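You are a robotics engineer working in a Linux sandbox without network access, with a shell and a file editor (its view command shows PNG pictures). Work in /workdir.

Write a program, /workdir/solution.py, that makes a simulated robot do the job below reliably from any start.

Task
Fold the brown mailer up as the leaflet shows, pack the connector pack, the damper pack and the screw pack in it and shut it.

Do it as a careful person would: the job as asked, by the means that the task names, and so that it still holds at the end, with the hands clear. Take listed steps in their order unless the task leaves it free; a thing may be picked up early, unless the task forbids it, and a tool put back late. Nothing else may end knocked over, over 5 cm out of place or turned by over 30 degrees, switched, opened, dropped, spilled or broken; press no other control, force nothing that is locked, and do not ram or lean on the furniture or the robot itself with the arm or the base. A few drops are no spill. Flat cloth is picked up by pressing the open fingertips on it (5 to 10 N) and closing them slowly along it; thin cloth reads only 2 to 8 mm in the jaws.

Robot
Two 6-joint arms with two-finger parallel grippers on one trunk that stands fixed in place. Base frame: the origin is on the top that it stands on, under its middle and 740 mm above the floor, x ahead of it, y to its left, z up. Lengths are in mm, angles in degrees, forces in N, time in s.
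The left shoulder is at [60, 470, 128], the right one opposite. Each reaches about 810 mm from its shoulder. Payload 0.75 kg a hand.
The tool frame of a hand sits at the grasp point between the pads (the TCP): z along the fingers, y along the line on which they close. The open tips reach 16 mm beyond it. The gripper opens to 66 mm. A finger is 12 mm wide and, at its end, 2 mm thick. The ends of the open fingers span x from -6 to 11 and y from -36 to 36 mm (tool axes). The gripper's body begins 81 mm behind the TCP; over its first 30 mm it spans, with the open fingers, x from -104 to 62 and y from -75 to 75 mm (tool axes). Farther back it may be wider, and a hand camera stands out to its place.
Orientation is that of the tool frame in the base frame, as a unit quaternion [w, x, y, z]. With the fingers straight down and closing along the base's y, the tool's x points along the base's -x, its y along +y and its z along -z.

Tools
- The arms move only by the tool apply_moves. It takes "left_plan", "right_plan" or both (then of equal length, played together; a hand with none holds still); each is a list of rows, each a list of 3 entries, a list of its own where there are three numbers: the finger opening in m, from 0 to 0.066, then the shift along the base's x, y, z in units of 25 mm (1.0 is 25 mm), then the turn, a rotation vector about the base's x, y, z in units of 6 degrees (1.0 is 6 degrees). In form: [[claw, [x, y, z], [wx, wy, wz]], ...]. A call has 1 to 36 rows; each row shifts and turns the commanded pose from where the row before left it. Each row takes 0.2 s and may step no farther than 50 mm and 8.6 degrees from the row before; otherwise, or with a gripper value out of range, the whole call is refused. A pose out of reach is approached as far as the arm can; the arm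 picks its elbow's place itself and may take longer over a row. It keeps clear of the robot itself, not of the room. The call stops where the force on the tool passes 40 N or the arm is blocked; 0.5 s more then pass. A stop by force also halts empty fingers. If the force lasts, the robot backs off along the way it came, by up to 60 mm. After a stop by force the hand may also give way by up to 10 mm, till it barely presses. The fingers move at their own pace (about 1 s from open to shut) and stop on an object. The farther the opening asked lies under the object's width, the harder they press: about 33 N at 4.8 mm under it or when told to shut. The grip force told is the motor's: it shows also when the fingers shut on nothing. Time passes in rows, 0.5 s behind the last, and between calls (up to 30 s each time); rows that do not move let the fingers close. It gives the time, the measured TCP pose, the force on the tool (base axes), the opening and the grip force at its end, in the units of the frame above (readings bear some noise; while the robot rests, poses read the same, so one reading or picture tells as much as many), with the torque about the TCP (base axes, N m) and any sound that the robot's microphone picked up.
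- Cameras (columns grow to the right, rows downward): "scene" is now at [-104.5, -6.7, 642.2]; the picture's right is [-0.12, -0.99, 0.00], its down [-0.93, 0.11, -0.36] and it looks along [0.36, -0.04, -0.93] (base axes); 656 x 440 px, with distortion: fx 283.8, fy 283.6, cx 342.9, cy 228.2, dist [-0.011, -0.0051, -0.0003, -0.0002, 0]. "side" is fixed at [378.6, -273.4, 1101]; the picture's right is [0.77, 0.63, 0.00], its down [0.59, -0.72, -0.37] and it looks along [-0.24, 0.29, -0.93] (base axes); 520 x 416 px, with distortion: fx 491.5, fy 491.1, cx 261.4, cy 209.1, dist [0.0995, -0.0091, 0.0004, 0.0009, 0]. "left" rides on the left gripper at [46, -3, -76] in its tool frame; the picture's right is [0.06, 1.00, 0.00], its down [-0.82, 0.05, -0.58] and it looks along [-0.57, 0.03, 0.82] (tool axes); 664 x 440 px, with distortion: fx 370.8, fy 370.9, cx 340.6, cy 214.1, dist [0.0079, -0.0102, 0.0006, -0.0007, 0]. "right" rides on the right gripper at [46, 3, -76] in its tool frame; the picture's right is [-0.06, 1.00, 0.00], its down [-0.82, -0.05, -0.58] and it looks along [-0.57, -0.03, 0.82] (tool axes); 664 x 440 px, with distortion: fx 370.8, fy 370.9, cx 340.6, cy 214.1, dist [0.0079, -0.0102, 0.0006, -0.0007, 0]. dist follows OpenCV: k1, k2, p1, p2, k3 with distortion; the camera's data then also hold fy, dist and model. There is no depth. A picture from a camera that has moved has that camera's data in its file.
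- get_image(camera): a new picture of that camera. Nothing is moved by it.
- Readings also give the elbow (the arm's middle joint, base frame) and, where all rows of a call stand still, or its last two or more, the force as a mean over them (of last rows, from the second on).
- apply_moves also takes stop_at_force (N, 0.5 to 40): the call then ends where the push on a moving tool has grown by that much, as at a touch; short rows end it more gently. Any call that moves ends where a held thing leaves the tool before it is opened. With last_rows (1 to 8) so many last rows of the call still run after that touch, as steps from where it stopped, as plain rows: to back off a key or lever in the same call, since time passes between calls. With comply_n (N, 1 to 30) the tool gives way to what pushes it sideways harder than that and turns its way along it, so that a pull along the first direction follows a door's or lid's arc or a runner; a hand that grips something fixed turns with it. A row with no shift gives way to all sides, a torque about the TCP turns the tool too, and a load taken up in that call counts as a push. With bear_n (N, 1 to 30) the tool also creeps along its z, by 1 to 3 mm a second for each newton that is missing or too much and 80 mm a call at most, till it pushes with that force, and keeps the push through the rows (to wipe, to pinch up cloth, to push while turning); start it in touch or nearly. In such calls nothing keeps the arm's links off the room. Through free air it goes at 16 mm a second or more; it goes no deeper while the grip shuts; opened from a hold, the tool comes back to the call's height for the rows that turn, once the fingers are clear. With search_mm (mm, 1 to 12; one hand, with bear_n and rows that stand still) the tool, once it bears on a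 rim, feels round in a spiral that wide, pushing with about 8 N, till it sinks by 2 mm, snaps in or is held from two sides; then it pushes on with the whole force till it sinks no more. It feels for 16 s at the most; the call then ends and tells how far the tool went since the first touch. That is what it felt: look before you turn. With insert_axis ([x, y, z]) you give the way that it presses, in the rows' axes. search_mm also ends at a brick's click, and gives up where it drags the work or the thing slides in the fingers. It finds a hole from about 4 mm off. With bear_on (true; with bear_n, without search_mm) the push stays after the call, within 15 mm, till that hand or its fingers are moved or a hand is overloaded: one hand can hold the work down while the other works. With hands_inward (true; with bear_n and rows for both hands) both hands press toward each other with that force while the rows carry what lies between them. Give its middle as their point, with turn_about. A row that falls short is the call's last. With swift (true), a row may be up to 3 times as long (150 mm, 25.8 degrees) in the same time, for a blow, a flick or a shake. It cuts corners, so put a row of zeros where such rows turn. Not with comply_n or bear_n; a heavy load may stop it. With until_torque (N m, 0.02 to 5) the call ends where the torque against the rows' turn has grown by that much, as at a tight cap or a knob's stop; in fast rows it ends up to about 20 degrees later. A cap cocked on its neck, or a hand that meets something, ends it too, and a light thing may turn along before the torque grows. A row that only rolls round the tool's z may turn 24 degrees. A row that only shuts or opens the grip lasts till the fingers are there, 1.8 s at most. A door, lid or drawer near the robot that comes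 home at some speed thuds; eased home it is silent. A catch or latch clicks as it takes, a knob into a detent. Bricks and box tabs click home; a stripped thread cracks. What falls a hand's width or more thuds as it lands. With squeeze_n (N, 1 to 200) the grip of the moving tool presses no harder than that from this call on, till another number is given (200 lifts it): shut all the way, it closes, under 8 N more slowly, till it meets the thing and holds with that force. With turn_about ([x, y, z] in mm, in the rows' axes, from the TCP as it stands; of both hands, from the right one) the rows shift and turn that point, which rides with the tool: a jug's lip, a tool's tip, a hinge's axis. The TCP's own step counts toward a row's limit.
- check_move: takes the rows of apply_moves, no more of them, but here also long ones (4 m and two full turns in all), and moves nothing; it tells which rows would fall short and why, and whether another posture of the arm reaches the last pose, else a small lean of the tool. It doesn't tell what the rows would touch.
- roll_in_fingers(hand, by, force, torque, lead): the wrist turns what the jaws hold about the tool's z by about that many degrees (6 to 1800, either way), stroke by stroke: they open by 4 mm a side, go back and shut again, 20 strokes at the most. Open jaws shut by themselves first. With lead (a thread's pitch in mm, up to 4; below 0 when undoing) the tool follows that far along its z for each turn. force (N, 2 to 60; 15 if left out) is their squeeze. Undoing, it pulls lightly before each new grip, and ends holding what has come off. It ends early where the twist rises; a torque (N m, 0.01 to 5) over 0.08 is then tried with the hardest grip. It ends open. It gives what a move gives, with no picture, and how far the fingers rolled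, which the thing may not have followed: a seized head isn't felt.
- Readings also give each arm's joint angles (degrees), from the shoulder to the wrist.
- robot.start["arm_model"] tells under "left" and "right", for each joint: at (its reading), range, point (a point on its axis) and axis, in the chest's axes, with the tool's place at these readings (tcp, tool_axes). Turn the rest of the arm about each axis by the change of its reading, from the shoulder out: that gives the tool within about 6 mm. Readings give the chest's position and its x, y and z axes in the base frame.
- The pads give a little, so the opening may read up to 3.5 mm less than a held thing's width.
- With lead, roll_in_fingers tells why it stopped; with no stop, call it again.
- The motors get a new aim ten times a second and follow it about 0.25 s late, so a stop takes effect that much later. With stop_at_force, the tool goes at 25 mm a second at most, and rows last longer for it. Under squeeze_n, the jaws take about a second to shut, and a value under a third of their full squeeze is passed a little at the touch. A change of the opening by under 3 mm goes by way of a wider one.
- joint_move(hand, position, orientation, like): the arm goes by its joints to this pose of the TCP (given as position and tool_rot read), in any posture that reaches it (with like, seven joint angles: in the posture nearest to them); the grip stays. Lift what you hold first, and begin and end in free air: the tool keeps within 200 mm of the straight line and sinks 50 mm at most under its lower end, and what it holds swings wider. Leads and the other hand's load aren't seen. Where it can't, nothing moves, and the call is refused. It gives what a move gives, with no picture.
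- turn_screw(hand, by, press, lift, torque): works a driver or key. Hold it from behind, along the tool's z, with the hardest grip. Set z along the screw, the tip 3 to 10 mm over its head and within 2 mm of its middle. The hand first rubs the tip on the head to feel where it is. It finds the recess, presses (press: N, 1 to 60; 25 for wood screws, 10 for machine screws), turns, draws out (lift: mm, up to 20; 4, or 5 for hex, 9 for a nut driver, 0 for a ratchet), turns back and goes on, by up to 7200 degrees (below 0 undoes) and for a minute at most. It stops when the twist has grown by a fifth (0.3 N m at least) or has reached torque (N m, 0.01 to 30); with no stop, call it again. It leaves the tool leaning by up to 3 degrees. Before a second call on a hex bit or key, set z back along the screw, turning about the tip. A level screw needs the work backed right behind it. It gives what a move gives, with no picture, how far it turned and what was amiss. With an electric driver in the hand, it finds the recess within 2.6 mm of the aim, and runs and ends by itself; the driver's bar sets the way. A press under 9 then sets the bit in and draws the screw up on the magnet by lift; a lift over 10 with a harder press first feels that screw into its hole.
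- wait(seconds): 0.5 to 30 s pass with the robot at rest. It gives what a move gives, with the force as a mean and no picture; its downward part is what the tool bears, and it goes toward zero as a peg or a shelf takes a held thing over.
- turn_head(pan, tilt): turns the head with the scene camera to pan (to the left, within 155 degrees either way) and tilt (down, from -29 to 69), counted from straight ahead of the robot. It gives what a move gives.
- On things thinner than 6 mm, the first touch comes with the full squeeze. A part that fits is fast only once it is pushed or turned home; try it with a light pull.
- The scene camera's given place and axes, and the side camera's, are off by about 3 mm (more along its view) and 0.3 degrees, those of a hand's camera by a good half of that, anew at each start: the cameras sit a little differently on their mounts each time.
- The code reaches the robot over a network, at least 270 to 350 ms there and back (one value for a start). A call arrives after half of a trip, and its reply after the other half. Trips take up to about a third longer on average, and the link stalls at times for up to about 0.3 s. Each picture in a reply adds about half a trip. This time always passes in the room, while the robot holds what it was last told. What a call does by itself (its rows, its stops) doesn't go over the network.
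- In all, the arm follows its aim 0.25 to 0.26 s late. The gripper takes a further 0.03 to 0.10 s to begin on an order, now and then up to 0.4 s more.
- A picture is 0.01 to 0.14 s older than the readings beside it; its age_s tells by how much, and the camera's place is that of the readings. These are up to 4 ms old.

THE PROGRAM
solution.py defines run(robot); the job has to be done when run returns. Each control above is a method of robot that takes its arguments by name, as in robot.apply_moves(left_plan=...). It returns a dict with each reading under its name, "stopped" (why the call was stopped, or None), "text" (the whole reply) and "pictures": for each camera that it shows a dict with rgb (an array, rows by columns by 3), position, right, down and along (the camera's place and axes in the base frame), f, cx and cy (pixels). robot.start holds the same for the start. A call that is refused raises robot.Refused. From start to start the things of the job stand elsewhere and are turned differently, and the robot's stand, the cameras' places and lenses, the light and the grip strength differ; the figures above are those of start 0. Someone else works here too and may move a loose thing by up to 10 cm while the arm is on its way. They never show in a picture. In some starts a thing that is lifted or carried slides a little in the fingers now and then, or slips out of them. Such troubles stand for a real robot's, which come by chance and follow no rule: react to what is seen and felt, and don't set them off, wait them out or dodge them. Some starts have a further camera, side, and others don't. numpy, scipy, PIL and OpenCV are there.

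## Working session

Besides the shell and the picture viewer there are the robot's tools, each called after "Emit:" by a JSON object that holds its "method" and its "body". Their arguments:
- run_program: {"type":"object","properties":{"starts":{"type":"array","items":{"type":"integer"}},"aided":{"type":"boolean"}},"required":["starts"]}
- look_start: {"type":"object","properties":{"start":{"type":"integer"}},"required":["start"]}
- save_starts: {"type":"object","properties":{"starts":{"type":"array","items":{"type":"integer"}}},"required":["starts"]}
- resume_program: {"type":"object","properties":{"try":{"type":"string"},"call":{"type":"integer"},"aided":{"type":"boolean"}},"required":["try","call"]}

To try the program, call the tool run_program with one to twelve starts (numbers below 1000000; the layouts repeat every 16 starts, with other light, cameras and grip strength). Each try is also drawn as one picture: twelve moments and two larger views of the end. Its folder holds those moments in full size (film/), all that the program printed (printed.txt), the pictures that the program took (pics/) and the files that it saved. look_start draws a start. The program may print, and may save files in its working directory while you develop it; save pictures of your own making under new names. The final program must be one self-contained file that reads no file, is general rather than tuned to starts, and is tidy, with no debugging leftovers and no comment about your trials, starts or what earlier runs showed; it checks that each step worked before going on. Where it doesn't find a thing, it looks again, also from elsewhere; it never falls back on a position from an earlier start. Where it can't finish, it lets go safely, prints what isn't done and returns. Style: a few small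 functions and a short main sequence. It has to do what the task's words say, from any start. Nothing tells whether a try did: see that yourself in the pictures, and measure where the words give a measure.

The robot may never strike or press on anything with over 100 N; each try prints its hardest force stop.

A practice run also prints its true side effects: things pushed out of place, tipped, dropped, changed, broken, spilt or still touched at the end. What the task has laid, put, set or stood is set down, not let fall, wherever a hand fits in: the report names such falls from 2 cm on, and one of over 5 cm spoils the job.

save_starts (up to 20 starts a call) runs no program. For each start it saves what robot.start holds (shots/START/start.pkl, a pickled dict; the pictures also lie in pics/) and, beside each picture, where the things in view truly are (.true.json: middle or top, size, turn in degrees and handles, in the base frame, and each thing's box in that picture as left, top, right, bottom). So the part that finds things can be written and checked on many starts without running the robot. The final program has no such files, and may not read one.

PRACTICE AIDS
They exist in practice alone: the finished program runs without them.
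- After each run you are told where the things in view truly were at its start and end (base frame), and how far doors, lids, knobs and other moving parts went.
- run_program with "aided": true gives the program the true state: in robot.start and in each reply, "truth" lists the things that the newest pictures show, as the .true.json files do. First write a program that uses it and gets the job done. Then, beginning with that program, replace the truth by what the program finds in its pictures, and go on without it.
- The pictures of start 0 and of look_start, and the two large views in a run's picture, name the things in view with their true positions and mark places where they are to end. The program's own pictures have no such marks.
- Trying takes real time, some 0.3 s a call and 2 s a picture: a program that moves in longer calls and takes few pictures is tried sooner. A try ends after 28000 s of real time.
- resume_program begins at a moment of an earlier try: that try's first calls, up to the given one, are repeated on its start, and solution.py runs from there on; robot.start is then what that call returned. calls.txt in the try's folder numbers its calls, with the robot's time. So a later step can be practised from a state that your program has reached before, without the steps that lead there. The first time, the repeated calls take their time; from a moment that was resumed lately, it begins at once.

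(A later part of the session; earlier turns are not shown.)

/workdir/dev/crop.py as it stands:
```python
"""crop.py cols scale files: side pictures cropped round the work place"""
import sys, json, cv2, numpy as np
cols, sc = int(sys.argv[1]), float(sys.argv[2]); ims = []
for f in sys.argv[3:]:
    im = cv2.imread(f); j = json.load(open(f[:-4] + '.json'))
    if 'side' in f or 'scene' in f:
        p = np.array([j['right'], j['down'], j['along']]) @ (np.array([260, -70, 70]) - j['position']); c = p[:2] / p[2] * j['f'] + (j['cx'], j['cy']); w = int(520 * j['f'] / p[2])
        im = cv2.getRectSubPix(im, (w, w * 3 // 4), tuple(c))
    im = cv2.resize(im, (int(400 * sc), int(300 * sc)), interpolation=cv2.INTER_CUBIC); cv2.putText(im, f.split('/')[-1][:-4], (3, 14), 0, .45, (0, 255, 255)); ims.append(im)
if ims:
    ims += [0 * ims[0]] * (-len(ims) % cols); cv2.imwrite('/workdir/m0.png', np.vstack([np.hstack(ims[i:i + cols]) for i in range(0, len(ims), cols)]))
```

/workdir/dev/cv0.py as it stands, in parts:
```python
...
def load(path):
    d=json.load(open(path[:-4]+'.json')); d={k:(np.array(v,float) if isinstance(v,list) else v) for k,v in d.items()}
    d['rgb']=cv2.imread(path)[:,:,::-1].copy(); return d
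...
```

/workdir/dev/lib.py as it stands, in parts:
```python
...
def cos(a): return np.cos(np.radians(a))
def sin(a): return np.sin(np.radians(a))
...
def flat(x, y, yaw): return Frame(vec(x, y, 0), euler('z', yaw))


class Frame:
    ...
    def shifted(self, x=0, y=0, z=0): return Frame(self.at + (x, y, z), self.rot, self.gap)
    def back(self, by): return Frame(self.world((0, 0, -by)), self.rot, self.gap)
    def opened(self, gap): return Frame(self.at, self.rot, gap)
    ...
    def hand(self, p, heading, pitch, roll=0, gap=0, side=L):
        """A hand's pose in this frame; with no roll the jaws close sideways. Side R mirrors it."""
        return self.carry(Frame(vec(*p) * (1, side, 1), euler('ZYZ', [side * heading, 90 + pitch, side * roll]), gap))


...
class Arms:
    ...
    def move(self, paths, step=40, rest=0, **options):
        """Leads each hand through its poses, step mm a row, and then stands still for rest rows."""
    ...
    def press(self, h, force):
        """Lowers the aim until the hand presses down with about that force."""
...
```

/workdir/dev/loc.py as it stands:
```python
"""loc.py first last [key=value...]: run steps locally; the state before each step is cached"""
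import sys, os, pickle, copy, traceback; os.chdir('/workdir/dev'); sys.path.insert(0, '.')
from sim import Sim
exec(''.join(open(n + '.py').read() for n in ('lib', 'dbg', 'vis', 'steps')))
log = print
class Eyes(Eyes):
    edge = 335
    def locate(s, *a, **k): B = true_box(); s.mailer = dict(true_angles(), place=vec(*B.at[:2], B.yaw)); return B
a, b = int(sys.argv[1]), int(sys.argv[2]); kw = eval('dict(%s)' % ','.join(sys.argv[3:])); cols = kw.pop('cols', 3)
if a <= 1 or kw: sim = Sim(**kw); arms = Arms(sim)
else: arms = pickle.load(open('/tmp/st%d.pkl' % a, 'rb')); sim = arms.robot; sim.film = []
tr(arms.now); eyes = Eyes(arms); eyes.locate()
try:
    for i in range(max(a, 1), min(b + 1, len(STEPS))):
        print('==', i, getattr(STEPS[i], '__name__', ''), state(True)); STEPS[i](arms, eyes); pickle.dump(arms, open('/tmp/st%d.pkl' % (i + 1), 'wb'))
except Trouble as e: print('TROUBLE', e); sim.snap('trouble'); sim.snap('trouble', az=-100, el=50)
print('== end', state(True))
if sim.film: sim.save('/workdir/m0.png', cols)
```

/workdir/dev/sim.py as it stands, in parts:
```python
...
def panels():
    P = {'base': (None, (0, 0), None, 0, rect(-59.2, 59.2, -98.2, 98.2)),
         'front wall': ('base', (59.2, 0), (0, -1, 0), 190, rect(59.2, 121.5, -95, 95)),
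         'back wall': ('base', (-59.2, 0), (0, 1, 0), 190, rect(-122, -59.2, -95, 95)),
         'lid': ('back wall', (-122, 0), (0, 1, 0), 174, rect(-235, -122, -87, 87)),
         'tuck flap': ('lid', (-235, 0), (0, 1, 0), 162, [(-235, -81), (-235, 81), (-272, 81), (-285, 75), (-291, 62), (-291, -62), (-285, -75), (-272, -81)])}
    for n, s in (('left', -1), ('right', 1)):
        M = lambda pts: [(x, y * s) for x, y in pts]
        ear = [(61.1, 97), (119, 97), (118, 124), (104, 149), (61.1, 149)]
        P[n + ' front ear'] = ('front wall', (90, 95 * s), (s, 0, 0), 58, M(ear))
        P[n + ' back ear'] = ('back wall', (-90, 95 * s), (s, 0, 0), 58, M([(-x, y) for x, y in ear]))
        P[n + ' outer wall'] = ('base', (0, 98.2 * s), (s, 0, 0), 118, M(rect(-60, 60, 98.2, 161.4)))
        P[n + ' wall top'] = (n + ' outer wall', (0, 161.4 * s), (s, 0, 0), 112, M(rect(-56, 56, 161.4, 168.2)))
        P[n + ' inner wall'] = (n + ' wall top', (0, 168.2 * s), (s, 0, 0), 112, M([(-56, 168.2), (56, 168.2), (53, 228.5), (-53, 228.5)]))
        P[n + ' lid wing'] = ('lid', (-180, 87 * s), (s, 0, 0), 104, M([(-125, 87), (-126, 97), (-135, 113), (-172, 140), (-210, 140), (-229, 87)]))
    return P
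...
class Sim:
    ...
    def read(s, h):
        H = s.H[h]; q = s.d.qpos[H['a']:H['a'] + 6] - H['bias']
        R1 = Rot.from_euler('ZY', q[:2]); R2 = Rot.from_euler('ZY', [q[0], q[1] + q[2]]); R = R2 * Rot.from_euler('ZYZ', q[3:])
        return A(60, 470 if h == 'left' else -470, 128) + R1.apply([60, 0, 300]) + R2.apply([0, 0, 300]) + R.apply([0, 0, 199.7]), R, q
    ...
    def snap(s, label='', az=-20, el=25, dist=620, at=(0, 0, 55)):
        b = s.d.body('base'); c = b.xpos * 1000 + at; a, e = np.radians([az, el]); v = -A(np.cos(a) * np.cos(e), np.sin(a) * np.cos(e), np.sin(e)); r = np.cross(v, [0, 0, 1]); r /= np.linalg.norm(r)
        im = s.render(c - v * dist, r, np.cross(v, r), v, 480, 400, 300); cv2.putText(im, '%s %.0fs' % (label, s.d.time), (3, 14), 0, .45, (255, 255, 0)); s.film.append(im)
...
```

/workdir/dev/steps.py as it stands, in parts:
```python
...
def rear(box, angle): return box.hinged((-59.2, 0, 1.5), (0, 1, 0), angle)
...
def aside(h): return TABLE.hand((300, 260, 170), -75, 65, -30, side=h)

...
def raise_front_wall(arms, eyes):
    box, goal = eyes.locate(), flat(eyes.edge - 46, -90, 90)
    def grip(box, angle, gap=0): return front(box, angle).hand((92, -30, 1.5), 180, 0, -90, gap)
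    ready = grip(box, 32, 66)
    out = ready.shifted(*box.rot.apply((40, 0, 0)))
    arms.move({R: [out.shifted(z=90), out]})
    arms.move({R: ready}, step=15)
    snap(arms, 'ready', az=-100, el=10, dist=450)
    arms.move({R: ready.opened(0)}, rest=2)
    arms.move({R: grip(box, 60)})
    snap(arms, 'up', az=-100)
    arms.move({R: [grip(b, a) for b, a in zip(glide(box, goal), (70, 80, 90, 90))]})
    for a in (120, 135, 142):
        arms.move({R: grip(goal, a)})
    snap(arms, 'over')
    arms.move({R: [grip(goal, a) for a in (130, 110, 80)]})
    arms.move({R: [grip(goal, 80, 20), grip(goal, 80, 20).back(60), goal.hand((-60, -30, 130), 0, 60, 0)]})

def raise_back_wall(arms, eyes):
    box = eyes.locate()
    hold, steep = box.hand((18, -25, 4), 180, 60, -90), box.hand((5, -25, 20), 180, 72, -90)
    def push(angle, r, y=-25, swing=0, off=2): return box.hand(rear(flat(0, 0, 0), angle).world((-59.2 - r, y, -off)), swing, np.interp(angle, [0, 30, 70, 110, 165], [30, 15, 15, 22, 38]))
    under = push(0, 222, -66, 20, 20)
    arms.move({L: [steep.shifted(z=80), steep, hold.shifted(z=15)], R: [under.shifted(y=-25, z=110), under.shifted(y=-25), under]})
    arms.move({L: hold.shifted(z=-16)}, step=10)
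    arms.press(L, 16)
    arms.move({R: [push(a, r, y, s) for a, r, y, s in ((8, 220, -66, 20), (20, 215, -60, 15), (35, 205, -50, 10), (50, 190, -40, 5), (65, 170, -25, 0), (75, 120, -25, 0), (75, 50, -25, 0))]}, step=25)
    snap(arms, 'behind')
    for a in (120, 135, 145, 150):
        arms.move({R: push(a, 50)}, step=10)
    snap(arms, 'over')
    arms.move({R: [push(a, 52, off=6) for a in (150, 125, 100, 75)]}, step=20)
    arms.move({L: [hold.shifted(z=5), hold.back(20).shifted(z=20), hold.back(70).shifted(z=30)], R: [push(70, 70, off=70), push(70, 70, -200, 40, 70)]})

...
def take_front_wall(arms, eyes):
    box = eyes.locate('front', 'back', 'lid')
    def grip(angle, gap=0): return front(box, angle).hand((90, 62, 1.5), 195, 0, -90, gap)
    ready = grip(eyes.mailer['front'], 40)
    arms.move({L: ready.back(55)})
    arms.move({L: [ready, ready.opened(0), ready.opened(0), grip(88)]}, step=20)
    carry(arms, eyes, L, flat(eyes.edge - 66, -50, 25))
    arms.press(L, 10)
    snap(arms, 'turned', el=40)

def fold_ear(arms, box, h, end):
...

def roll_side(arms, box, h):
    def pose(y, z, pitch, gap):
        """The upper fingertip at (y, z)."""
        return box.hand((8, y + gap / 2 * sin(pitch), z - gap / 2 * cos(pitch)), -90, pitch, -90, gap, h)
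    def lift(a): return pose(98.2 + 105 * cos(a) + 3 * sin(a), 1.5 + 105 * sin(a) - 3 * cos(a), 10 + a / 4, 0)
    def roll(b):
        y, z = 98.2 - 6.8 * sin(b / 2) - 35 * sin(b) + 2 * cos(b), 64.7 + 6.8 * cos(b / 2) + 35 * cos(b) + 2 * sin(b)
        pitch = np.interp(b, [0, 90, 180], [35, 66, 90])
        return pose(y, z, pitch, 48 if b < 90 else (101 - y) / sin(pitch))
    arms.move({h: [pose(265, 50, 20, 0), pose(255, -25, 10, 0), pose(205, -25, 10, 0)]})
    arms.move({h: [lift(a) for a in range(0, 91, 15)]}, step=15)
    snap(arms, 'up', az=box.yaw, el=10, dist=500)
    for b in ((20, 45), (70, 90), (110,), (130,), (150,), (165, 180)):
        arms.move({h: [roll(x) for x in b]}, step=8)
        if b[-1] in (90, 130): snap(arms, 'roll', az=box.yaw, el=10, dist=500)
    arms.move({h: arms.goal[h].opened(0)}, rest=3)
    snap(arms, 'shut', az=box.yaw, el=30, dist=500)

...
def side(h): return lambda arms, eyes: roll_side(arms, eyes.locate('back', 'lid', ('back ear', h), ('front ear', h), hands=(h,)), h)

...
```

Emit:
{"method": "run_program", "body": {"starts": [6,2,10], "aided": true}}

```text
start 6: the program ran to its end; ended at 163 s after 86 calls; force stops 1, the hardest at 40 N; side effects: spares box front is still touched; spares box left side is still touched; spares box left roll is still touched; spares box left inner is still touched; picture: runs/020_start6/film.png
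truly, at the start (base frame, mm): brown mailer middle [165.0, -93.0, 2.0], turned 75.0 degrees; connector pack middle [130.0, 284.0, 28.0], turned 84.0 degrees; brown mailer inside top [161.0, -92.0, 3.0], turned 75.0 degrees; damper pack middle [209.0, 277.0, 23.0], turned 89.0 degrees; screw pack middle [52.0, 291.0, 22.0], turned 79.0 degrees; parts board middle [127.0, 284.0, 6.0], turned 85.0 degrees; brown mailer left front ear middle [219.0, -234.0, 2.0], turned to -0.0 degrees (shut 90.0, open 0.0); brown mailer left inner wall middle [112.0, -285.0, 2.0], turned to 0.0 degrees (shut 90.0, open 0.0); brown mailer left wall top middle [121.0, -252.0, 2.0], turned to 0.0 degrees (shut 90.0, open 0.0); brown mailer left outer wall middle [130.0, -219.0, 2.0], turned to -0.0 degrees (shut 90.0, open 0.0); brown mailer right inner wall middle [218.0, 99.0, 2.0], turned to 0.0 degrees (shut 90.0, open 0.0); brown mailer front wall middle [252.0, -117.0, 2.0], turned to 0.0 degrees (shut 90.0, open 0.0); brown mailer right wall top middle [209.0, 66.0, 2.0], turned to 0.0 degrees (shut 90.0, open 0.0)
truly, at the end (base frame, mm): brown mailer middle [274.0, -48.0, 2.0], turned 116.0 degrees; connector pack middle [130.0, 284.0, 28.0], turned 84.0 degrees; brown mailer inside top [271.0, -49.0, 3.0], turned 116.0 degrees; damper pack middle [209.0, 277.0, 23.0], turned 89.0 degrees; screw pack middle [52.0, 291.0, 22.0], turned 79.0 degrees; brown mailer left wall top middle [316.0, -134.0, 68.0], turned to 28.0 degrees (shut 90.0, open 0.0); brown mailer left inner wall middle [302.0, -106.0, 63.0], turned to 76.4 degrees (shut 90.0, open 0.0); brown mailer left outer wall middle [317.0, -136.0, 33.0], turned to 90.2 degrees (shut 90.0, open 0.0); brown mailer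 left front ear middle [346.0, -118.0, 33.0], turned to 89.7 degrees (shut 90.0, open 0.0); brown mailer front wall middle [329.0, -21.0, 33.0], turned to 87.0 degrees (shut 90.0, open 0.0); brown mailer right front ear middle [277.0, 88.0, 32.0], turned to -1.0 degrees (shut 90.0, open 0.0); brown mailer left back ear middle [269.0, -154.0, 41.0], turned to 92.7 degrees (shut 90.0, open 0.0); brown mailer right outer wall middle [218.0, 70.0, 2.0], turned to 0.4 degrees (shut 90.0, open 0.0); brown mailer right wall top middle [203.0, 101.0, 2.0], turned to 0.1 degrees (shut 90.0, open 0.0); brown mailer back wall middle [207.0, -80.0, 29.0], turned to 61.0 degrees (shut 90.0, open 0.0); brown mailer left lid wing middle [205.0, -203.0, 98.0], turned to 0.2 degrees (shut 90.0, open 0.0)
truly, parts that move: brown mailer left front ear turns from 90 (shut) to 0 (open) degrees: -0 at the start, -4.1 to 161.2 on the way, 89.7 at the end; brown mailer left inner wall turns from 90 (shut) to 0 (open) degrees: 0 at the start, 0 to 90 on the way, 76.4 at the end; brown mailer left wall top turns from 90 (shut) to 0 (open) degrees: 0 at the start, 0 to 41.5 on the way, 28 at the end; brown mailer left outer wall turns from 90 (shut) to 0 (open) degrees: -0 at the start, -1.5 to 92.6 on the way, 90.2 at the end; brown mailer right inner wall turns from 90 (shut) to 0 (open) degrees: 0 at the start, 0 to 0.1 on the way, 0.1 at the end; brown mailer front wall turns from 90 (shut) to 0 (open) degrees: 0 at the start, 0 to 138.7 on the way, 87 at the end; brown mailer right wall top turns from 90 (shut) to 0 (open) degrees: 0 at the start, 0 to 0.1 on the way, 0.1 at the end; brown mailer right outer wall turns from 90 (shut) to 0 (open) degrees: -0 at the start, -0.8 to 0.5 on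 the way, 0.4 at the end

start 2: the program ran to its end; ended at 56 s after 33 calls; force stops 0; side effects: none; picture: runs/020_start2/film.png
truly, at the start (base frame, mm): brown mailer middle [168.0, -78.0, 2.0], turned 118.0 degrees; connector pack middle [116.0, 256.0, 28.0], turned 106.0 degrees; brown mailer inside top [164.0, -80.0, 3.0], turned 118.0 degrees; damper pack middle [191.0, 279.0, 23.0], turned 111.0 degrees; screw pack middle [40.0, 232.0, 22.0], turned 101.0 degrees; brown mailer left inner wall middle [262.0, -254.0, 2.0], turned to 0.0 degrees (shut 90.0, open 0.0); brown mailer left wall top middle [245.0, -224.0, 2.0], turned to 0.0 degrees (shut 90.0, open 0.0); brown mailer left outer wall middle [229.0, -193.0, 2.0], turned to -0.0 degrees (shut 90.0, open 0.0); brown mailer left front ear middle [304.0, -143.0, 2.0], turned to -0.0 degrees (shut 90.0, open 0.0); brown mailer left back ear middle [146.0, -227.0, 2.0], turned to 0.0 degrees (shut 90.0, open 0.0); parts board middle [113.0, 255.0, 6.0], turned 107.0 degrees; brown mailer left lid wing middle [61.0, -260.0, 2.0], turned to 0.0 degrees (shut 90.0, open 0.0)
truly, at the end (base frame, mm): brown mailer middle [280.0, -181.0, 2.0], turned 106.0 degrees; connector pack middle [116.0, 256.0, 28.0], turned 106.0 degrees; brown mailer inside top [276.0, -182.0, 3.0], turned 106.0 degrees; damper pack middle [191.0, 279.0, 23.0], turned 111.0 degrees; screw pack middle [40.0, 232.0, 22.0], turned 101.0 degrees; brown mailer front wall middle [367.0, -156.0, 2.0], turned to 0.2 degrees (shut 90.0, open 0.0); brown mailer left front ear middle [399.0, -273.0, 2.0], turned to 0.0 degrees (shut 90.0, open 0.0); brown mailer left outer wall middle [315.0, -306.0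, 2.0], turned to 0.0 degrees (shut 90.0, open 0.0); brown mailer left wall top middle [325.0, -340.0, 2.0], turned to 0.0 degrees (shut 90.0, open 0.0); brown mailer right front ear middle [333.0, -40.0, 2.0], turned to 0.0 degrees (shut 90.0, open 0.0); brown mailer left inner wall middle [334.0, -373.0, 2.0], turned to 0.0 degrees (shut 90.0, open 0.0); brown mailer back wall middle [193.0, -206.0, 2.0], turned to -0.0 degrees (shut 90.0, open 0.0); brown mailer right outer wall middle [244.0, -56.0, 2.0], turned to 0.0 degrees (shut 90.0, open 0.0); brown mailer left back ear middle [227.0, -322.0, 2.0], turned to 0.2 degrees (shut 90.0, open 0.0); parts board middle [113.0, 255.0, 6.0], turned 107.0 degrees; brown mailer right wall top middle [235.0, -22.0, 2.0], turned to 0.0 degrees (shut 90.0, open 0.0)
truly, parts that move: brown mailer left inner wall turns from 90 (shut) to 0 (open) degrees: 0 at the start, 0 to 0 on the way, 0 at the end; brown mailer left wall top turns from 90 (shut) to 0 (open) degrees: 0 at the start, 0 to 0 on the way, 0 at the end; brown mailer left outer wall turns from 90 (shut) to 0 (open) degrees: -0 at the start, -0 to -0 on the way, 0 at the end; brown mailer left front ear turns from 90 (shut) to 0 (open) degrees: -0 at the start, -0 to -0 on the way, 0 at the end; brown mailer left back ear turns from 90 (shut) to 0 (open) degrees: 0 at the start, 0 to 0.2 on the way, 0.2 at the end; brown mailer left lid wing turns from 90 (shut) to 0 (open) degrees: 0 at the start, 0 to 0 on the way, 0 at the end; brown mailer right front ear turns from 90 (shut) to 0 (open) degrees: -0 at the start, -0 to -0 on the way, 0 at the end; brown mailer front wall turns from 90 (shut) to 0 (open) degrees: 0 at the start, 0 to 0.2 on the way, 0.2 at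 the end

start 10: the program ran to its end; ended at 28 s after 19 calls; force stops 0; side effects: none; picture: runs/020_start10/film.png
truly, at the start (base frame, mm): brown mailer middle [165.0, -93.0, 2.0], turned 55.0 degrees; connector pack middle [158.0, 262.0, 28.0], turned 86.0 degrees; brown mailer inside top [162.0, -91.0, 3.0], turned 55.0 degrees; damper pack middle [236.0, 257.0, 23.0], turned 91.0 degrees; screw pack middle [79.0, 267.0, 22.0], turned 81.0 degrees; parts board middle [155.0, 262.0, 6.0], turned 87.0 degrees; brown mailer left front ear middle [169.0, -244.0, 2.0], turned to -0.0 degrees (shut 90.0, open 0.0); brown mailer front wall middle [239.0, -145.0, 2.0], turned to 0.0 degrees (shut 90.0, open 0.0); brown mailer right inner wall middle [279.0, 70.0, 2.0], turned to 0.0 degrees (shut 90.0, open 0.0)
truly, at the end (base frame, mm): brown mailer middle [165.0, -93.0, 2.0], turned 55.0 degrees; connector pack middle [158.0, 262.0, 28.0], turned 86.0 degrees; brown mailer inside top [162.0, -91.0, 3.0], turned 55.0 degrees; damper pack middle [236.0, 257.0, 23.0], turned 91.0 degrees; screw pack middle [79.0, 267.0, 22.0], turned 81.0 degrees; brown mailer right wall top middle [260.0, 42.0, 2.0], turned to 0.0 degrees (shut 90.0, open 0.0); brown mailer right outer wall middle [240.0, 13.0, 2.0], turned to -0.0 degrees (shut 90.0, open 0.0); brown mailer right front ear middle [308.0, -45.0, 2.0], turned to -0.0 degrees (shut 90.0, open 0.0); brown mailer right inner wall middle [279.0, 70.0, 2.0], turned to 0.0 degrees (shut 90.0, open 0.0); brown mailer front wall middle [239.0, -145.0, 2.0], turned to 0.0 degrees (shut 90.0, open 0.0); brown mailer left front ear middle [169.0, -244.0, 2.0], turned to -0.0 degrees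 (shut 90.0, open 0.0); brown mailer right back ear middle [162.0, 57.0, 2.0], turned to 0.0 degrees (shut 90.0, open 0.0); brown mailer left outer wall middle [91.0, -200.0, 2.0], turned to -0.0 degrees (shut 90.0, open 0.0); brown mailer back wall middle [91.0, -41.0, 2.0], turned to -0.0 degrees (shut 90.0, open 0.0); brown mailer left wall top middle [71.0, -228.0, 2.0], turned to 0.0 degrees (shut 90.0, open 0.0); brown mailer right lid wing middle [81.0, 100.0, 2.0], turned to 0.0 degrees (shut 90.0, open 0.0)
truly, parts that move: brown mailer left front ear turns from 90 (shut) to 0 (open) degrees: -0 at the start, -0 to -0 on the way, -0 at the end; brown mailer front wall turns from 90 (shut) to 0 (open) degrees: 0 at the start, 0 to 0 on the way, 0 at the end; brown mailer right inner wall turns from 90 (shut) to 0 (open) degrees: 0 at the start, 0 to 0 on the way, 0 at the end; brown mailer right front ear turns from 90 (shut) to 0 (open) degrees: -0 at the start, -0 to -0 on the way, -0 at the end; brown mailer left outer wall turns from 90 (shut) to 0 (open) degrees: -0 at the start, -0 to -0 on the way, -0 at the end; brown mailer right wall top turns from 90 (shut) to 0 (open) degrees: 0 at the start, 0 to 0 on the way, 0 at the end; brown mailer left wall top turns from 90 (shut) to 0 (open) degrees: 0 at the start, 0 to 0 on the way, 0 at the end; brown mailer right back ear turns from 90 (shut) to 0 (open) degrees: 0 at the start, 0 to 0 on the way, 0 at the end
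```

```bash
cd /workdir; tail -n +12 runs/020_start6/log.txt | cut -c1-200; tail -n 8 runs/020_start2/log.txt| cut -c1-330; tail -n 8 runs/020_start10/log.txt| cut -c1-330; python3 dev/crop.py 4 1.3 $(ls runs/020_start6/pics/*side.png | tail -4)
```

```text
34 r(32 -9 4) e(-11 4 4) r1 F(-4 -1 5) g0 | box=188,-98,2/-15/0
35 r(31 -9 4) e(-10 4 6) r1 F(-4 -5 14) g0 | box=189,-98,2/-15/0
36 r(39 -11 4) e(-11 7 6) r1 F(-3 -1 4) g0 | box=220,-105,1/-16/0
38 r(39 -11 4) e(-9 7 8) r1 F(-5 -5 16) g0 | box=222,-105,2/-16/0
39 r(43 -13 4) e(-13 11 9) r2 F(-7 -1 14) g0 | box=253,-112,2/-16/0
41 r(45 -14 4) e(-11 10 9) r2 F(-5 -1 10) g0 | box=291,-125,2/-17/0
44 r(48 -126 168) e(1 0 -2) r0 F(2 2 1) g0 | box=292,-126,2/-17/0
  see 1 [ 292.8 -127.4  -16.7] err [ 0.8 -1.4  0.3] q 0.90
== 2 raise_front_wall call 27 box=292,-126,2/-17/0
  see 2 [ 292.8 -127.3  -16.7] err [ 0.8 -1.3  0.3] q 0.90
   !! joints {-1: array([ 23.5,  50.1,  48. ,  40.4, 124.7, 141.1])}
51 r(129 -31 21) e(1 0 2) r1 F(1 1 2) g66 | 
52 r(87 -31 15) e(-1 0 -4) r0 F(4 4 -2) g66 | 
  # ready 
57 r(96 -30 16) e(-2 0 -3) r1 F(2 4 0) g6 | bw=2 fw=16 box=282,-123,4/-17/2
59 r(84 -31 31) e(-3 0 1) r1 F(2 3 3) g3 | bw=0 fw=51 box=282,-123,2/-17/0
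  # up 
64 r(61 -32 40) e(-1 -4 6) r2 F(-3 1 4) g2 | fw=88 box=294,-92,2/88/0
66 r(40 -31 35) e(0 -4 5) r1 F(2 -3 5) g2 | fw=120 box=298,-87,2/91/0
67 r(32 -32 29) e(0 -3 4) r1 F(2 -3 4) g2 | fw=135 box=296,-86,2/91/0
68 r(30 -32 27) e(1 -2 6) r1 F(-2 2 9) g2 | Lfe=-3 Rfe=-3 Row=-2 fw=138 box=295,-86,2/91/0
  # over 
72 r(65 -33 41) e(2 1 7) r1 F(-2 2 4) g2 | Lfe=-1 Rfe=-1 fw=82 box=290,-88,2/90/1
78 r(-61 -34 129) e(0 0 -1) r0 F(2 -2 0) g0 | fw=75 box=290,-89,2/90/0
== 3 raise_back_wall call 41 Row=-2 fw=75 box=290,-89,2/90/0
  see 3 [291.  -90.1  89.9] err [ 1.  -1.1 -0.1] q 0.94
82 l(18 -27 14) e(1 -1 -5) r1 F(-4 -3 -2) g0 r(-283 -66 -20) e(-1 0 0) r0 F(-1 -2 -1) g0 | 
84 l(15 -27 4) e(-4 -2 16) r2 F(7 2 14) g0 | fw=68 box=291,-91,1/90/0
85 l(15 -27 4) e(-4 -2 18) r2 F(6 3 15) g0 | 
89 r(-77 -30 50) e(-3 -4 1) r1 F(-5 3 2) g0 | bw=76 box=291,-92,1/89/0
  # behind 
92 r(-41 -31 44) e(-6 -6 -2) r1 F(-3 0 -3) g0 | bw=115
93 r(-35 -31 41) e(-10 -8 1) r1 F(-14 5 7) g0 | bw=124 lid=-15 box=293,-91,1/90/0
94 r(-29 -31 36) e(-10 -9 3) r2 F(-14 6 10) g0 | bw=134 lid=-32 box=294,-91,1/90/0
95 r(-27 -31 34) e(-10 -10 5) r2 F(-16 8 14) g0 | Lbe=-4 Rbe=-4 bw=137 lid=-38 box=295,-91,1/90/0
  # over Lbe=-6 Rbe=-6 lid=-40
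98 r(-80 -19 49) e(0 2 -1) r0 F(0 -1 1) g0 | Lbe=-1 Rbe=-1 bw=73 lid=-15
101 l(51 -24 90) e(1 -1 -5) r0 F(-4 -2 0) g0 r(-156 -198 44) e(-2 0 2) r0 F(0 6 1) g0 | bw=67 box=293,-87,2/90/0
== 4 take_front_wall call 54 bw=67 fw=67 lid=-15 box=293,-87,2/90/0
  see 4 [294.9 -90.7  89.8] err [ 1.9 -3.7 -0.2] fw 65(67) bw 70(67) lid -19(-15) q 0.89
103 l(91 77 74) e(-1 3 -3) r1 F(-3 -1 -2) g40 | 
108 l(59 58 35) e(1 -1 2) r1 F(3 1 0) g2 | fw=86 box=293,-88,3/91/1
111 l(60 58 35) e(-1 0 3) r0 F(0 1 2) g2 | bw=65 box=272,-47,3/25/1
112 l(60 58 33) e(-1 -2 6) r1 F(0 2 14) g2 | box=273,-48,2/25/0
  # turned 
== 5 step call 60 bw=65 fw=87 lid=-15 box=273,-48,2/25/0
  see 5 [273.7 -50.2  25.2] err [ 0.7 -2.2  0.2] bw 65(65) lid -16(-15) q 0.90
118 r(-94 -136 19) e(0 -1 -1) r0 F(-2 0 0) g0 | Row=0
122 r(-17 -102 19) e(0 -3 -1) r0 F(-4 -1 2) g0 | Rbe=80
124 r(-37 -61 21) e(3 -2 1) r0 F(1 0 0) g0 | Rbe=138 bw=42 box=272,-48,2/24/0
  # ear 
127 r(-13 -181 79) e(0 -2 -3) r1 F(0 0 -2) g0 | Rbe=72 bw=48
   !! joints {-1: array([ 23.2,  66.7,  20.5,  45.7, 120.4, -22.5])}
130 r(96 -131 14) e(-1 1 -6) r1 F(7 0 -2) g0 | 
133 r(21 -103 17) e(1 -4 -3) r1 F(4 0 -1) g0 | Rfe=82
136 r(40 -59 16) e(-2 -2 -4) r1 F(-2 -2 -1) g0 | Rfe=161 box=273,-48,2/25/0
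  # ear 
139 r(17 -180 78) e(0 -1 -3) r1 F(0 0 -2) g0 | Rfe=85
== 6 <lambda> call 71 Rbe=72 Rfe=85 bw=49 fw=87 lid=-15 box=273,-48,2/25/0
  see 6 [273.9 -49.4  25.2] err [ 0.9 -1.4  0.2] bw 49(49) lid -16(-15) Rbe 75(72) Rfe 93(85) q 0.94 0.52
142 r(8 -208 -26) e(-1 -1 -1) r0 F(2 0 -2) g0 | 
146 r(8 -105 102) e(-1 -2 -4) r1 F(-1 -1 -1) g0 | Rbe=85 Rfe=89 Riw=6 Row=83 Rwt=7
  # up 
149 r(10 -96 82) e(2 -4 0) r1 F(-1 -1 0) g48 | Rbe=94 Riw=14 Row=90 Rwt=23
151 r(11 -84 67) e(2 -2 5) r1 F(-4 -3 7) g47 | Rbe=100 Rfe=97 Riw=38 Rwt=41 bw=55
  # roll 
153 r(11 -81 64) e(3 0 12) r2 F(-8 -5 16) g45 | Rfe=139 Riw=62 Row=92 Rwt=27 box=274,-48,2/25/0
155 r(11 -79 64) e(3 5 22) r3 F(-12 -7 24) g38 | Rfe=149 Riw=70 Rwt=22 bw=57
  # roll 
156 r(11 -79 64) e(4 8 29) r3 F(-14 -6 30) g36 | Rfe=153 Riw=83 Rwt=12
158 r(12 -79 65) e(4 17 36) r5 F(-13 -3 36) g34 | Rfe=160 Riw=90 Rwt=8
   !! stops so far: 1, the hardest at 40 N | stopped in row 1 (right hand): the force on the tool passed its limit at 40 N (the readings are from after the stop); the commanded pose is now the measure
162 r(12 -84 66) e(6 13 36) r4 F(0 0 1) g41 | Rbe=90 Rfe=94 Riw=74 Row=89 Rwt=27 bw=61 box=274,-48,2/26/0
TROUBLE a move was cut short
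  #  Rbe=93 Rfe=90 Riw=77
== end call 86 Rbe=93 Rfe=90 Riw=77 Row=90 Rwt=28 bw=61 fw=87 lid=-15 box=274,-48,2/26/0
== 2 raise_front_wall call 30 box=280,-181,2/16/0
  see 3 [ 276.9 -180.2   15.9] err [-3.1  0.8 -0.1] q 0.96
   !! joints {-1: array([ 33.7,  74. ,  17.7,  22.2, 140.6, 119.5])}
   !! right hand out of reach, approached as far as the arm can: row 17 (row 17: joint 5 at its end (1 is at the shoulder); short by 4.0 mm and 3.0 degrees)
55 r(98 -40 122) e(-27 -11 103) r33 F(-5 -2 0) g53 | 
TROUBLE a move was cut short
  #  
== end call 33 box=280,-181,2/16/0
           ~~~~~~~~~~~~^^
Refused: row 1 steps farther than a row can; nothing moved

== end call 19 box=165,-93,2/-35/0
```

View /workdir/m0.png

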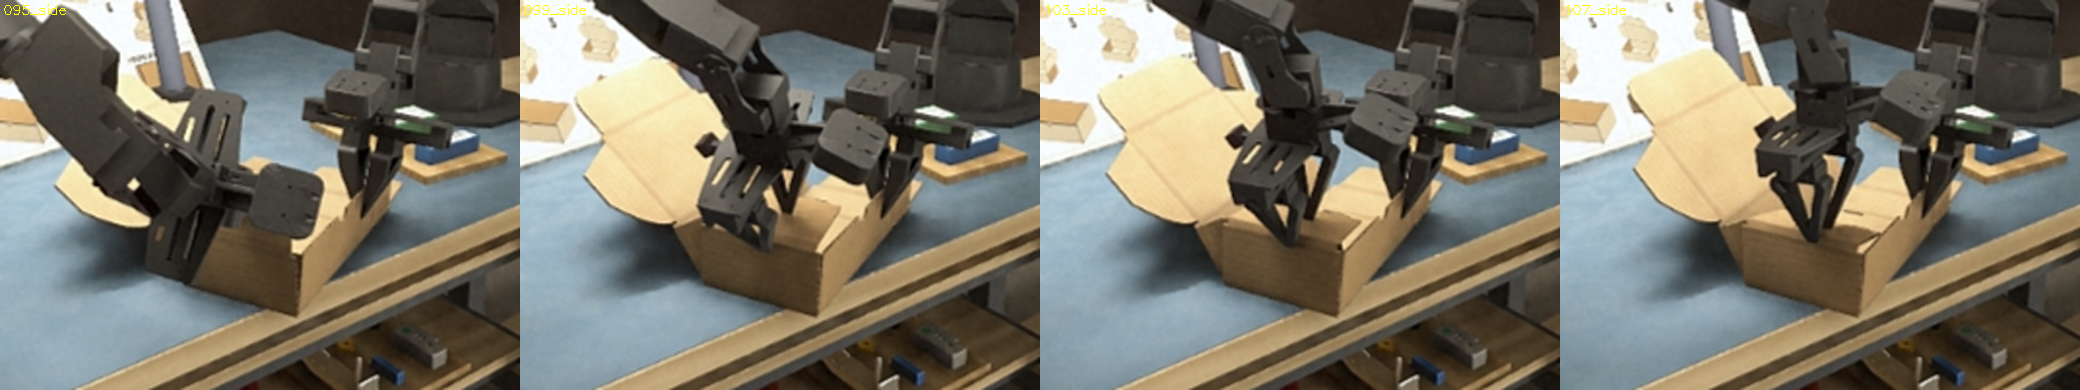

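```bash
cd /workdir; cat dev/crop.py; python3 - <<'E'
import cv2,glob,numpy as np
F=sorted(glob.glob('runs/020_start6/pics/*side.png'))[-3:]
print(cv2.imread(F[0]).shape)
import json
d=json.load(open(F[0][:-3]+'json'));print(d)
p=np.array([315,-125,55])-d['position'];c=np.array([p@d['right'],p@d['down']])/(p@d['along'])*d['f']+(d['cx'],d['cy'])
cv2.imwrite('m0.png',np.hstack([cv2.resize(cv2.getRectSubPix(cv2.imread(f),(150,130),tuple(c)),None,fx=4,fy=4,interpolation=cv2.INTER_CUBIC) for f in F]))
E
```

```text
"""crop.py cols scale files: side pictures cropped round the work place"""
import sys, json, cv2, numpy as np
cols, sc = int(sys.argv[1]), float(sys.argv[2]); ims = []
for f in sys.argv[3:]:
    im = cv2.imread(f); j = json.load(open(f[:-4] + '.json'))
    if 'side' in f or 'scene' in f:
        p = np.array([j['right'], j['down'], j['along']]) @ (np.array([260, -70, 70]) - j['position']); c = p[:2] / p[2] * j['f'] + (j['cx'], j['cy']); w = int(520 * j['f'] / p[2])
        im = cv2.getRectSubPix(im, (w, w * 3 // 4), tuple(c))
    im = cv2.resize(im, (int(400 * sc), int(300 * sc)), interpolation=cv2.INTER_CUBIC); cv2.putText(im, f.split('/')[-1][:-4], (3, 14), 0, .45, (0, 255, 255)); ims.append(im)
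if ims:
    ims += [0 * ims[0]] * (-len(ims) % cols); cv2.imwrite('/workdir/m0.png', np.vstack([np.hstack(ims[i:i + cols]) for i in range(0, len(ims), cols)]))
(416, 520, 3)
{'position': [887.8, -565.8, 435.8], 'right': [0.5997, 0.8002, 0.0], 'down': [0.2582, -0.1935, -0.9465], 'along': [-0.7574, 0.5676, -0.3227], 'f': 452.2, 'cx': 261.4, 'cy': 209.1, 'fy': 451.8, 'dist': [0.0995, -0.0091, 0.0004, 0.0009, 0], 'model': 'radial', 'age_s': 0.105}
```

View /workdir/m0.png

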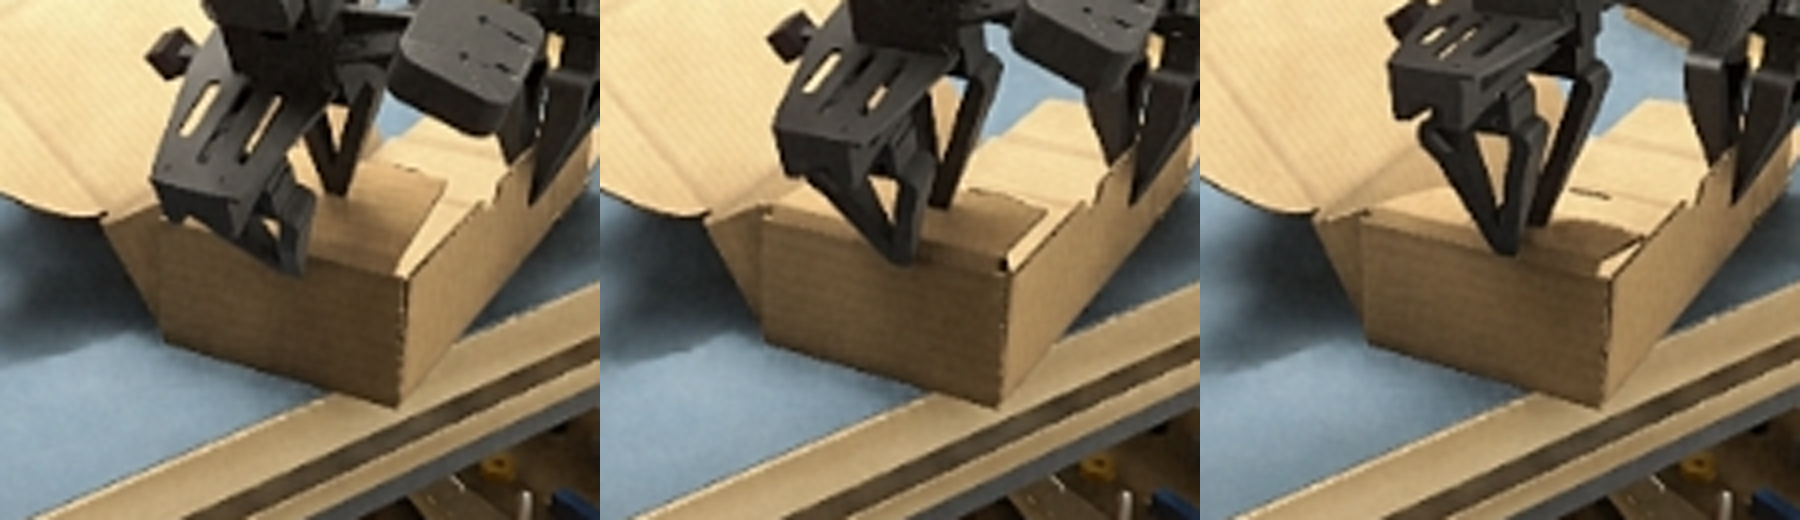

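```bash
cd /workdir/dev; python3 - <<'E'
s=open('steps.py').read()
a=s.index('def roll_side'); 
s=s[:a]+'''def take_back_wall(arms, eyes):
    arms.move({L: [arms.goal[L].shifted(z=4).opened(30), arms.goal[L].opened(30).back(70)], R: aside(R)})
    box = eyes.locate('front', 'back', 'lid')
    def grip(angle, gap=0): return rear(box, angle).hand((-105, 78, 1.5), -67, 0, 90, gap)
    ready = grip(eyes.mailer['back'], 50)
    arms.move({L: [ready.back(80).shifted(z=40), ready.back(80), ready]})
    snap(arms, 'ready', az=60, el=30)
    arms.move({L: [ready.opened(0), ready.opened(0), grip(88)]}, step=20)
    arms.press(L, 10)
    snap(arms, 'held', az=60, el=30)

def roll_side(arms, box, h):
    def pose(y, z, pitch, gap):
        """The upper fingertip at (y, z)."""
        return box.hand((8, y + gap / 2 * sin(pitch), z - gap / 2 * cos(pitch)), -90, pitch, -90, gap, h)
    def lift(a): return pose(98.2 + 105 * cos(a) + 3 * sin(a), 1.5 + 105 * sin(a) - 3 * cos(a), 10 + a / 4, 0)
    def roll(b):
        y, z = 98.2 - 6.8 * sin(b / 2) - 35 * sin(b) + 2 * cos(b), 64.7 + 6.8 * cos(b / 2) + 35 * cos(b) + 2 * sin(b)
        pitch = np.interp(b, [0, 90, 180], [35, 52, 90])
        return pose(y, z, pitch, 60 if b < 90 else (105 - y) / sin(pitch))
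    arms.move({h: [pose(265, 50, 20, 0), pose(255, -25, 10, 0), pose(205, -25, 10, 0)]})
    arms.move({h: [lift(a) for a in range(0, 91, 15)]}, step=15)
    snap(arms, 'up', az=box.yaw, el=10, dist=500)
    for b in ((20, 45), (70, 90), (110,), (130,), (150,), (165, 180)):
        arms.move({h: [roll(x) for x in b]}, step=8)
        if b[-1] in (90, 130): snap(arms, 'roll', az=box.yaw, el=10, dist=500)
    arms.move({h: arms.goal[h].opened(0)}, rest=3)
    snap(arms, 'shut', az=box.yaw, el=30, dist=500)

def ear(h, end): return lambda arms, eyes: fold_ear(arms, eyes.locate('back', 'lid'), h, end)
def side(h): return lambda arms, eyes: roll_side(arms, eyes.locate('back', 'lid', ('back ear', h), ('front ear', h), hands=(h,)), h)

STEPS = [survey, tow_to_edge, raise_front_wall, raise_back_wall, take_front_wall, ear(R, 1), take_back_wall, ear(R, -1), side(R)]
'''
open('steps.py','w').write(s)
s=open('sim.py').read()
s=s.replace("ear = [(61.1, 97), (119, 97), (118, 124), (104, 149), (61.1, 149)]","ear = [(63, 98), (119, 98), (118, 124), (104, 149), (63, 149)]")
open('sim.py','w').write(s)
E
python3 loc.py 1 4 | tail -1; python3 loc.py 5 8 cols=4 | cut -c1-200
```

```text
== end bw=54 fw=87 lid=-22 box=270,-50,1/25/0
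== 5 <lambda> bw=54 fw=87 lid=-22 box=270,-50,1/25/0
   !! joints {-1: array([ 23. ,  62.7,  28.2,  44.7, 117. , -26.7])}
75 r(94 -131 20) e(0 0 0) r0 F(8 0 -1) g0 | box=270,-51,1/25/0
79 r(24 -101 21) e(3 -4 1) r1 F(4 -2 0) g0 | Rfe=86 box=269,-51,1/24/0
81 r(42 -57 20) e(1 -3 0) r0 F(-3 -3 0) g0 | Rfe=165 box=270,-51,1/25/0
84 r(18 -175 82) e(0 0 0) r0 F(0 1 -1) g0 | Rfe=88 bw=56
== 6 take_back_wall Rfe=88 bw=56 fw=87 lid=-22 box=270,-51,1/25/0
86 l(64 79 94) e(0 0 0) r0 F(-1 1 -2) g30 r(-64 -202 170) e(0 0 0) r0 F(3 -2 1) g0 | fw=76 box=269,-51,1/26/0
   !! force on left [ 1.7 89.8 51.8] | HIT left rail/foot 93.4
91 l(-96 104 48) e(-11 26 9) r1 F(3 5 8) g50 | 
TROUBLE a move was cut short
== end Rfe=88 bw=56 fw=76 lid=-22 box=269,-51,1/26/0
```

View /workdir/m0.png

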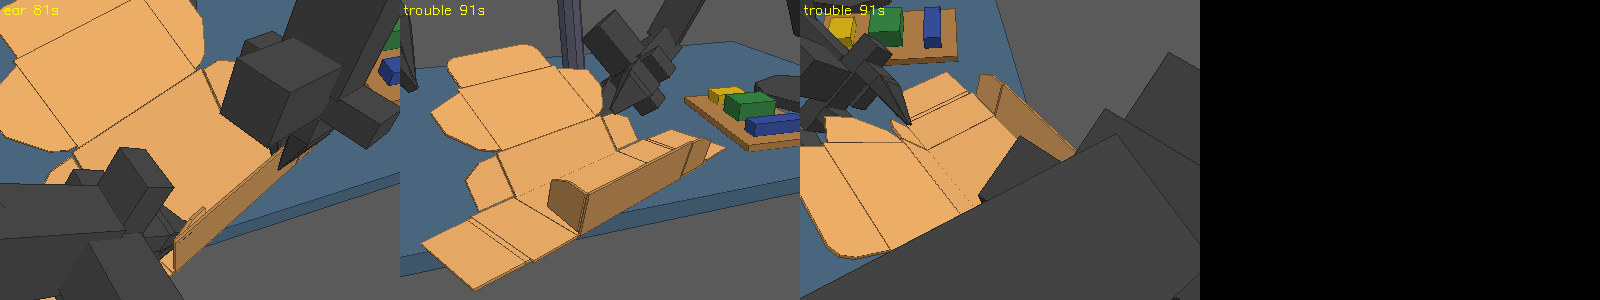

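```bash
cd /workdir/dev; python3 - <<'E'
s=open('steps.py').read()
s=s.replace("flat(eyes.edge - 66, -50, 25)","flat(eyes.edge - 42, -70, 12)")
s=s.replace("for a in (120, 135, 142):","for a in (120, 135, 146):").replace("for a in (120, 135, 145, 150):","for a in (120, 135, 145, 154):")
s=s.replace('''    def pose(y, z, pitch, gap):
        """The upper fingertip at (y, z)."""
        return box.hand((8, y''','''    def pose(y, z, pitch, gap):
        """The upper fingertip at (y, z)."""
        return box.hand((np.interp(y, [110, 200], [8, 30]), y''')
open('steps.py','w').write(s)
E
python3 loc.py 1 4 | tail -1; python3 loc.py 5 8 cols=4 | cut -c1-200
```

```text
== end bw=56 fw=87 lid=-25 box=292,-70,1/12/0
== 5 <lambda> bw=56 fw=87 lid=-25 box=292,-70,1/12/0
76 r(93 -132 20) e(0 0 0) r0 F(6 0 -1) g0 | box=293,-70,1/12/0
79 r(23 -101 20) e(4 -3 0) r1 F(4 -1 0) g0 | Rfe=86 box=291,-70,1/11/0
81 r(41 -56 20) e(0 -2 0) r0 F(-2 -3 1) g0 | Rfe=163 bw=58 box=293,-70,1/12/0
84 r(16 -176 82) e(0 0 0) r0 F(0 1 -3) g0 | Rfe=87
== 6 take_back_wall Rfe=87 bw=58 fw=87 lid=-25 box=293,-70,1/12/0
87 l(64 79 95) e(0 0 0) r0 F(-1 1 -2) g30 r(-36 -187 170) e(0 0 0) r0 F(3 0 1) g0 | fw=78 box=293,-70,1/13/0
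   !! HIT left rail/right lid wing 0.4
92 l(-84 78 41) e(0 0 0) r0 F(-1 3 3) g50 | 
   !! joints {1: array([ -69.3,   17.4,  130.7, -169.5,   36.6,  176.4])}
   !! force on left [ 3.4 44.6  9.5] | HIT left lump/right lid wing 18.9, left motor/pole 41.1
95 l(-100 73 56) e(-35 7 9) r61 F(9 10 11) g6 | Lbe=9 Llw=41 Row=5 bw=48 fw=74 box=308,-18,35/39/18
TROUBLE a move was cut short
== end Lbe=9 Llw=41 Rfe=86 Row=5 bw=48 fw=74 lid=-25 box=308,-18,35/39/18
```

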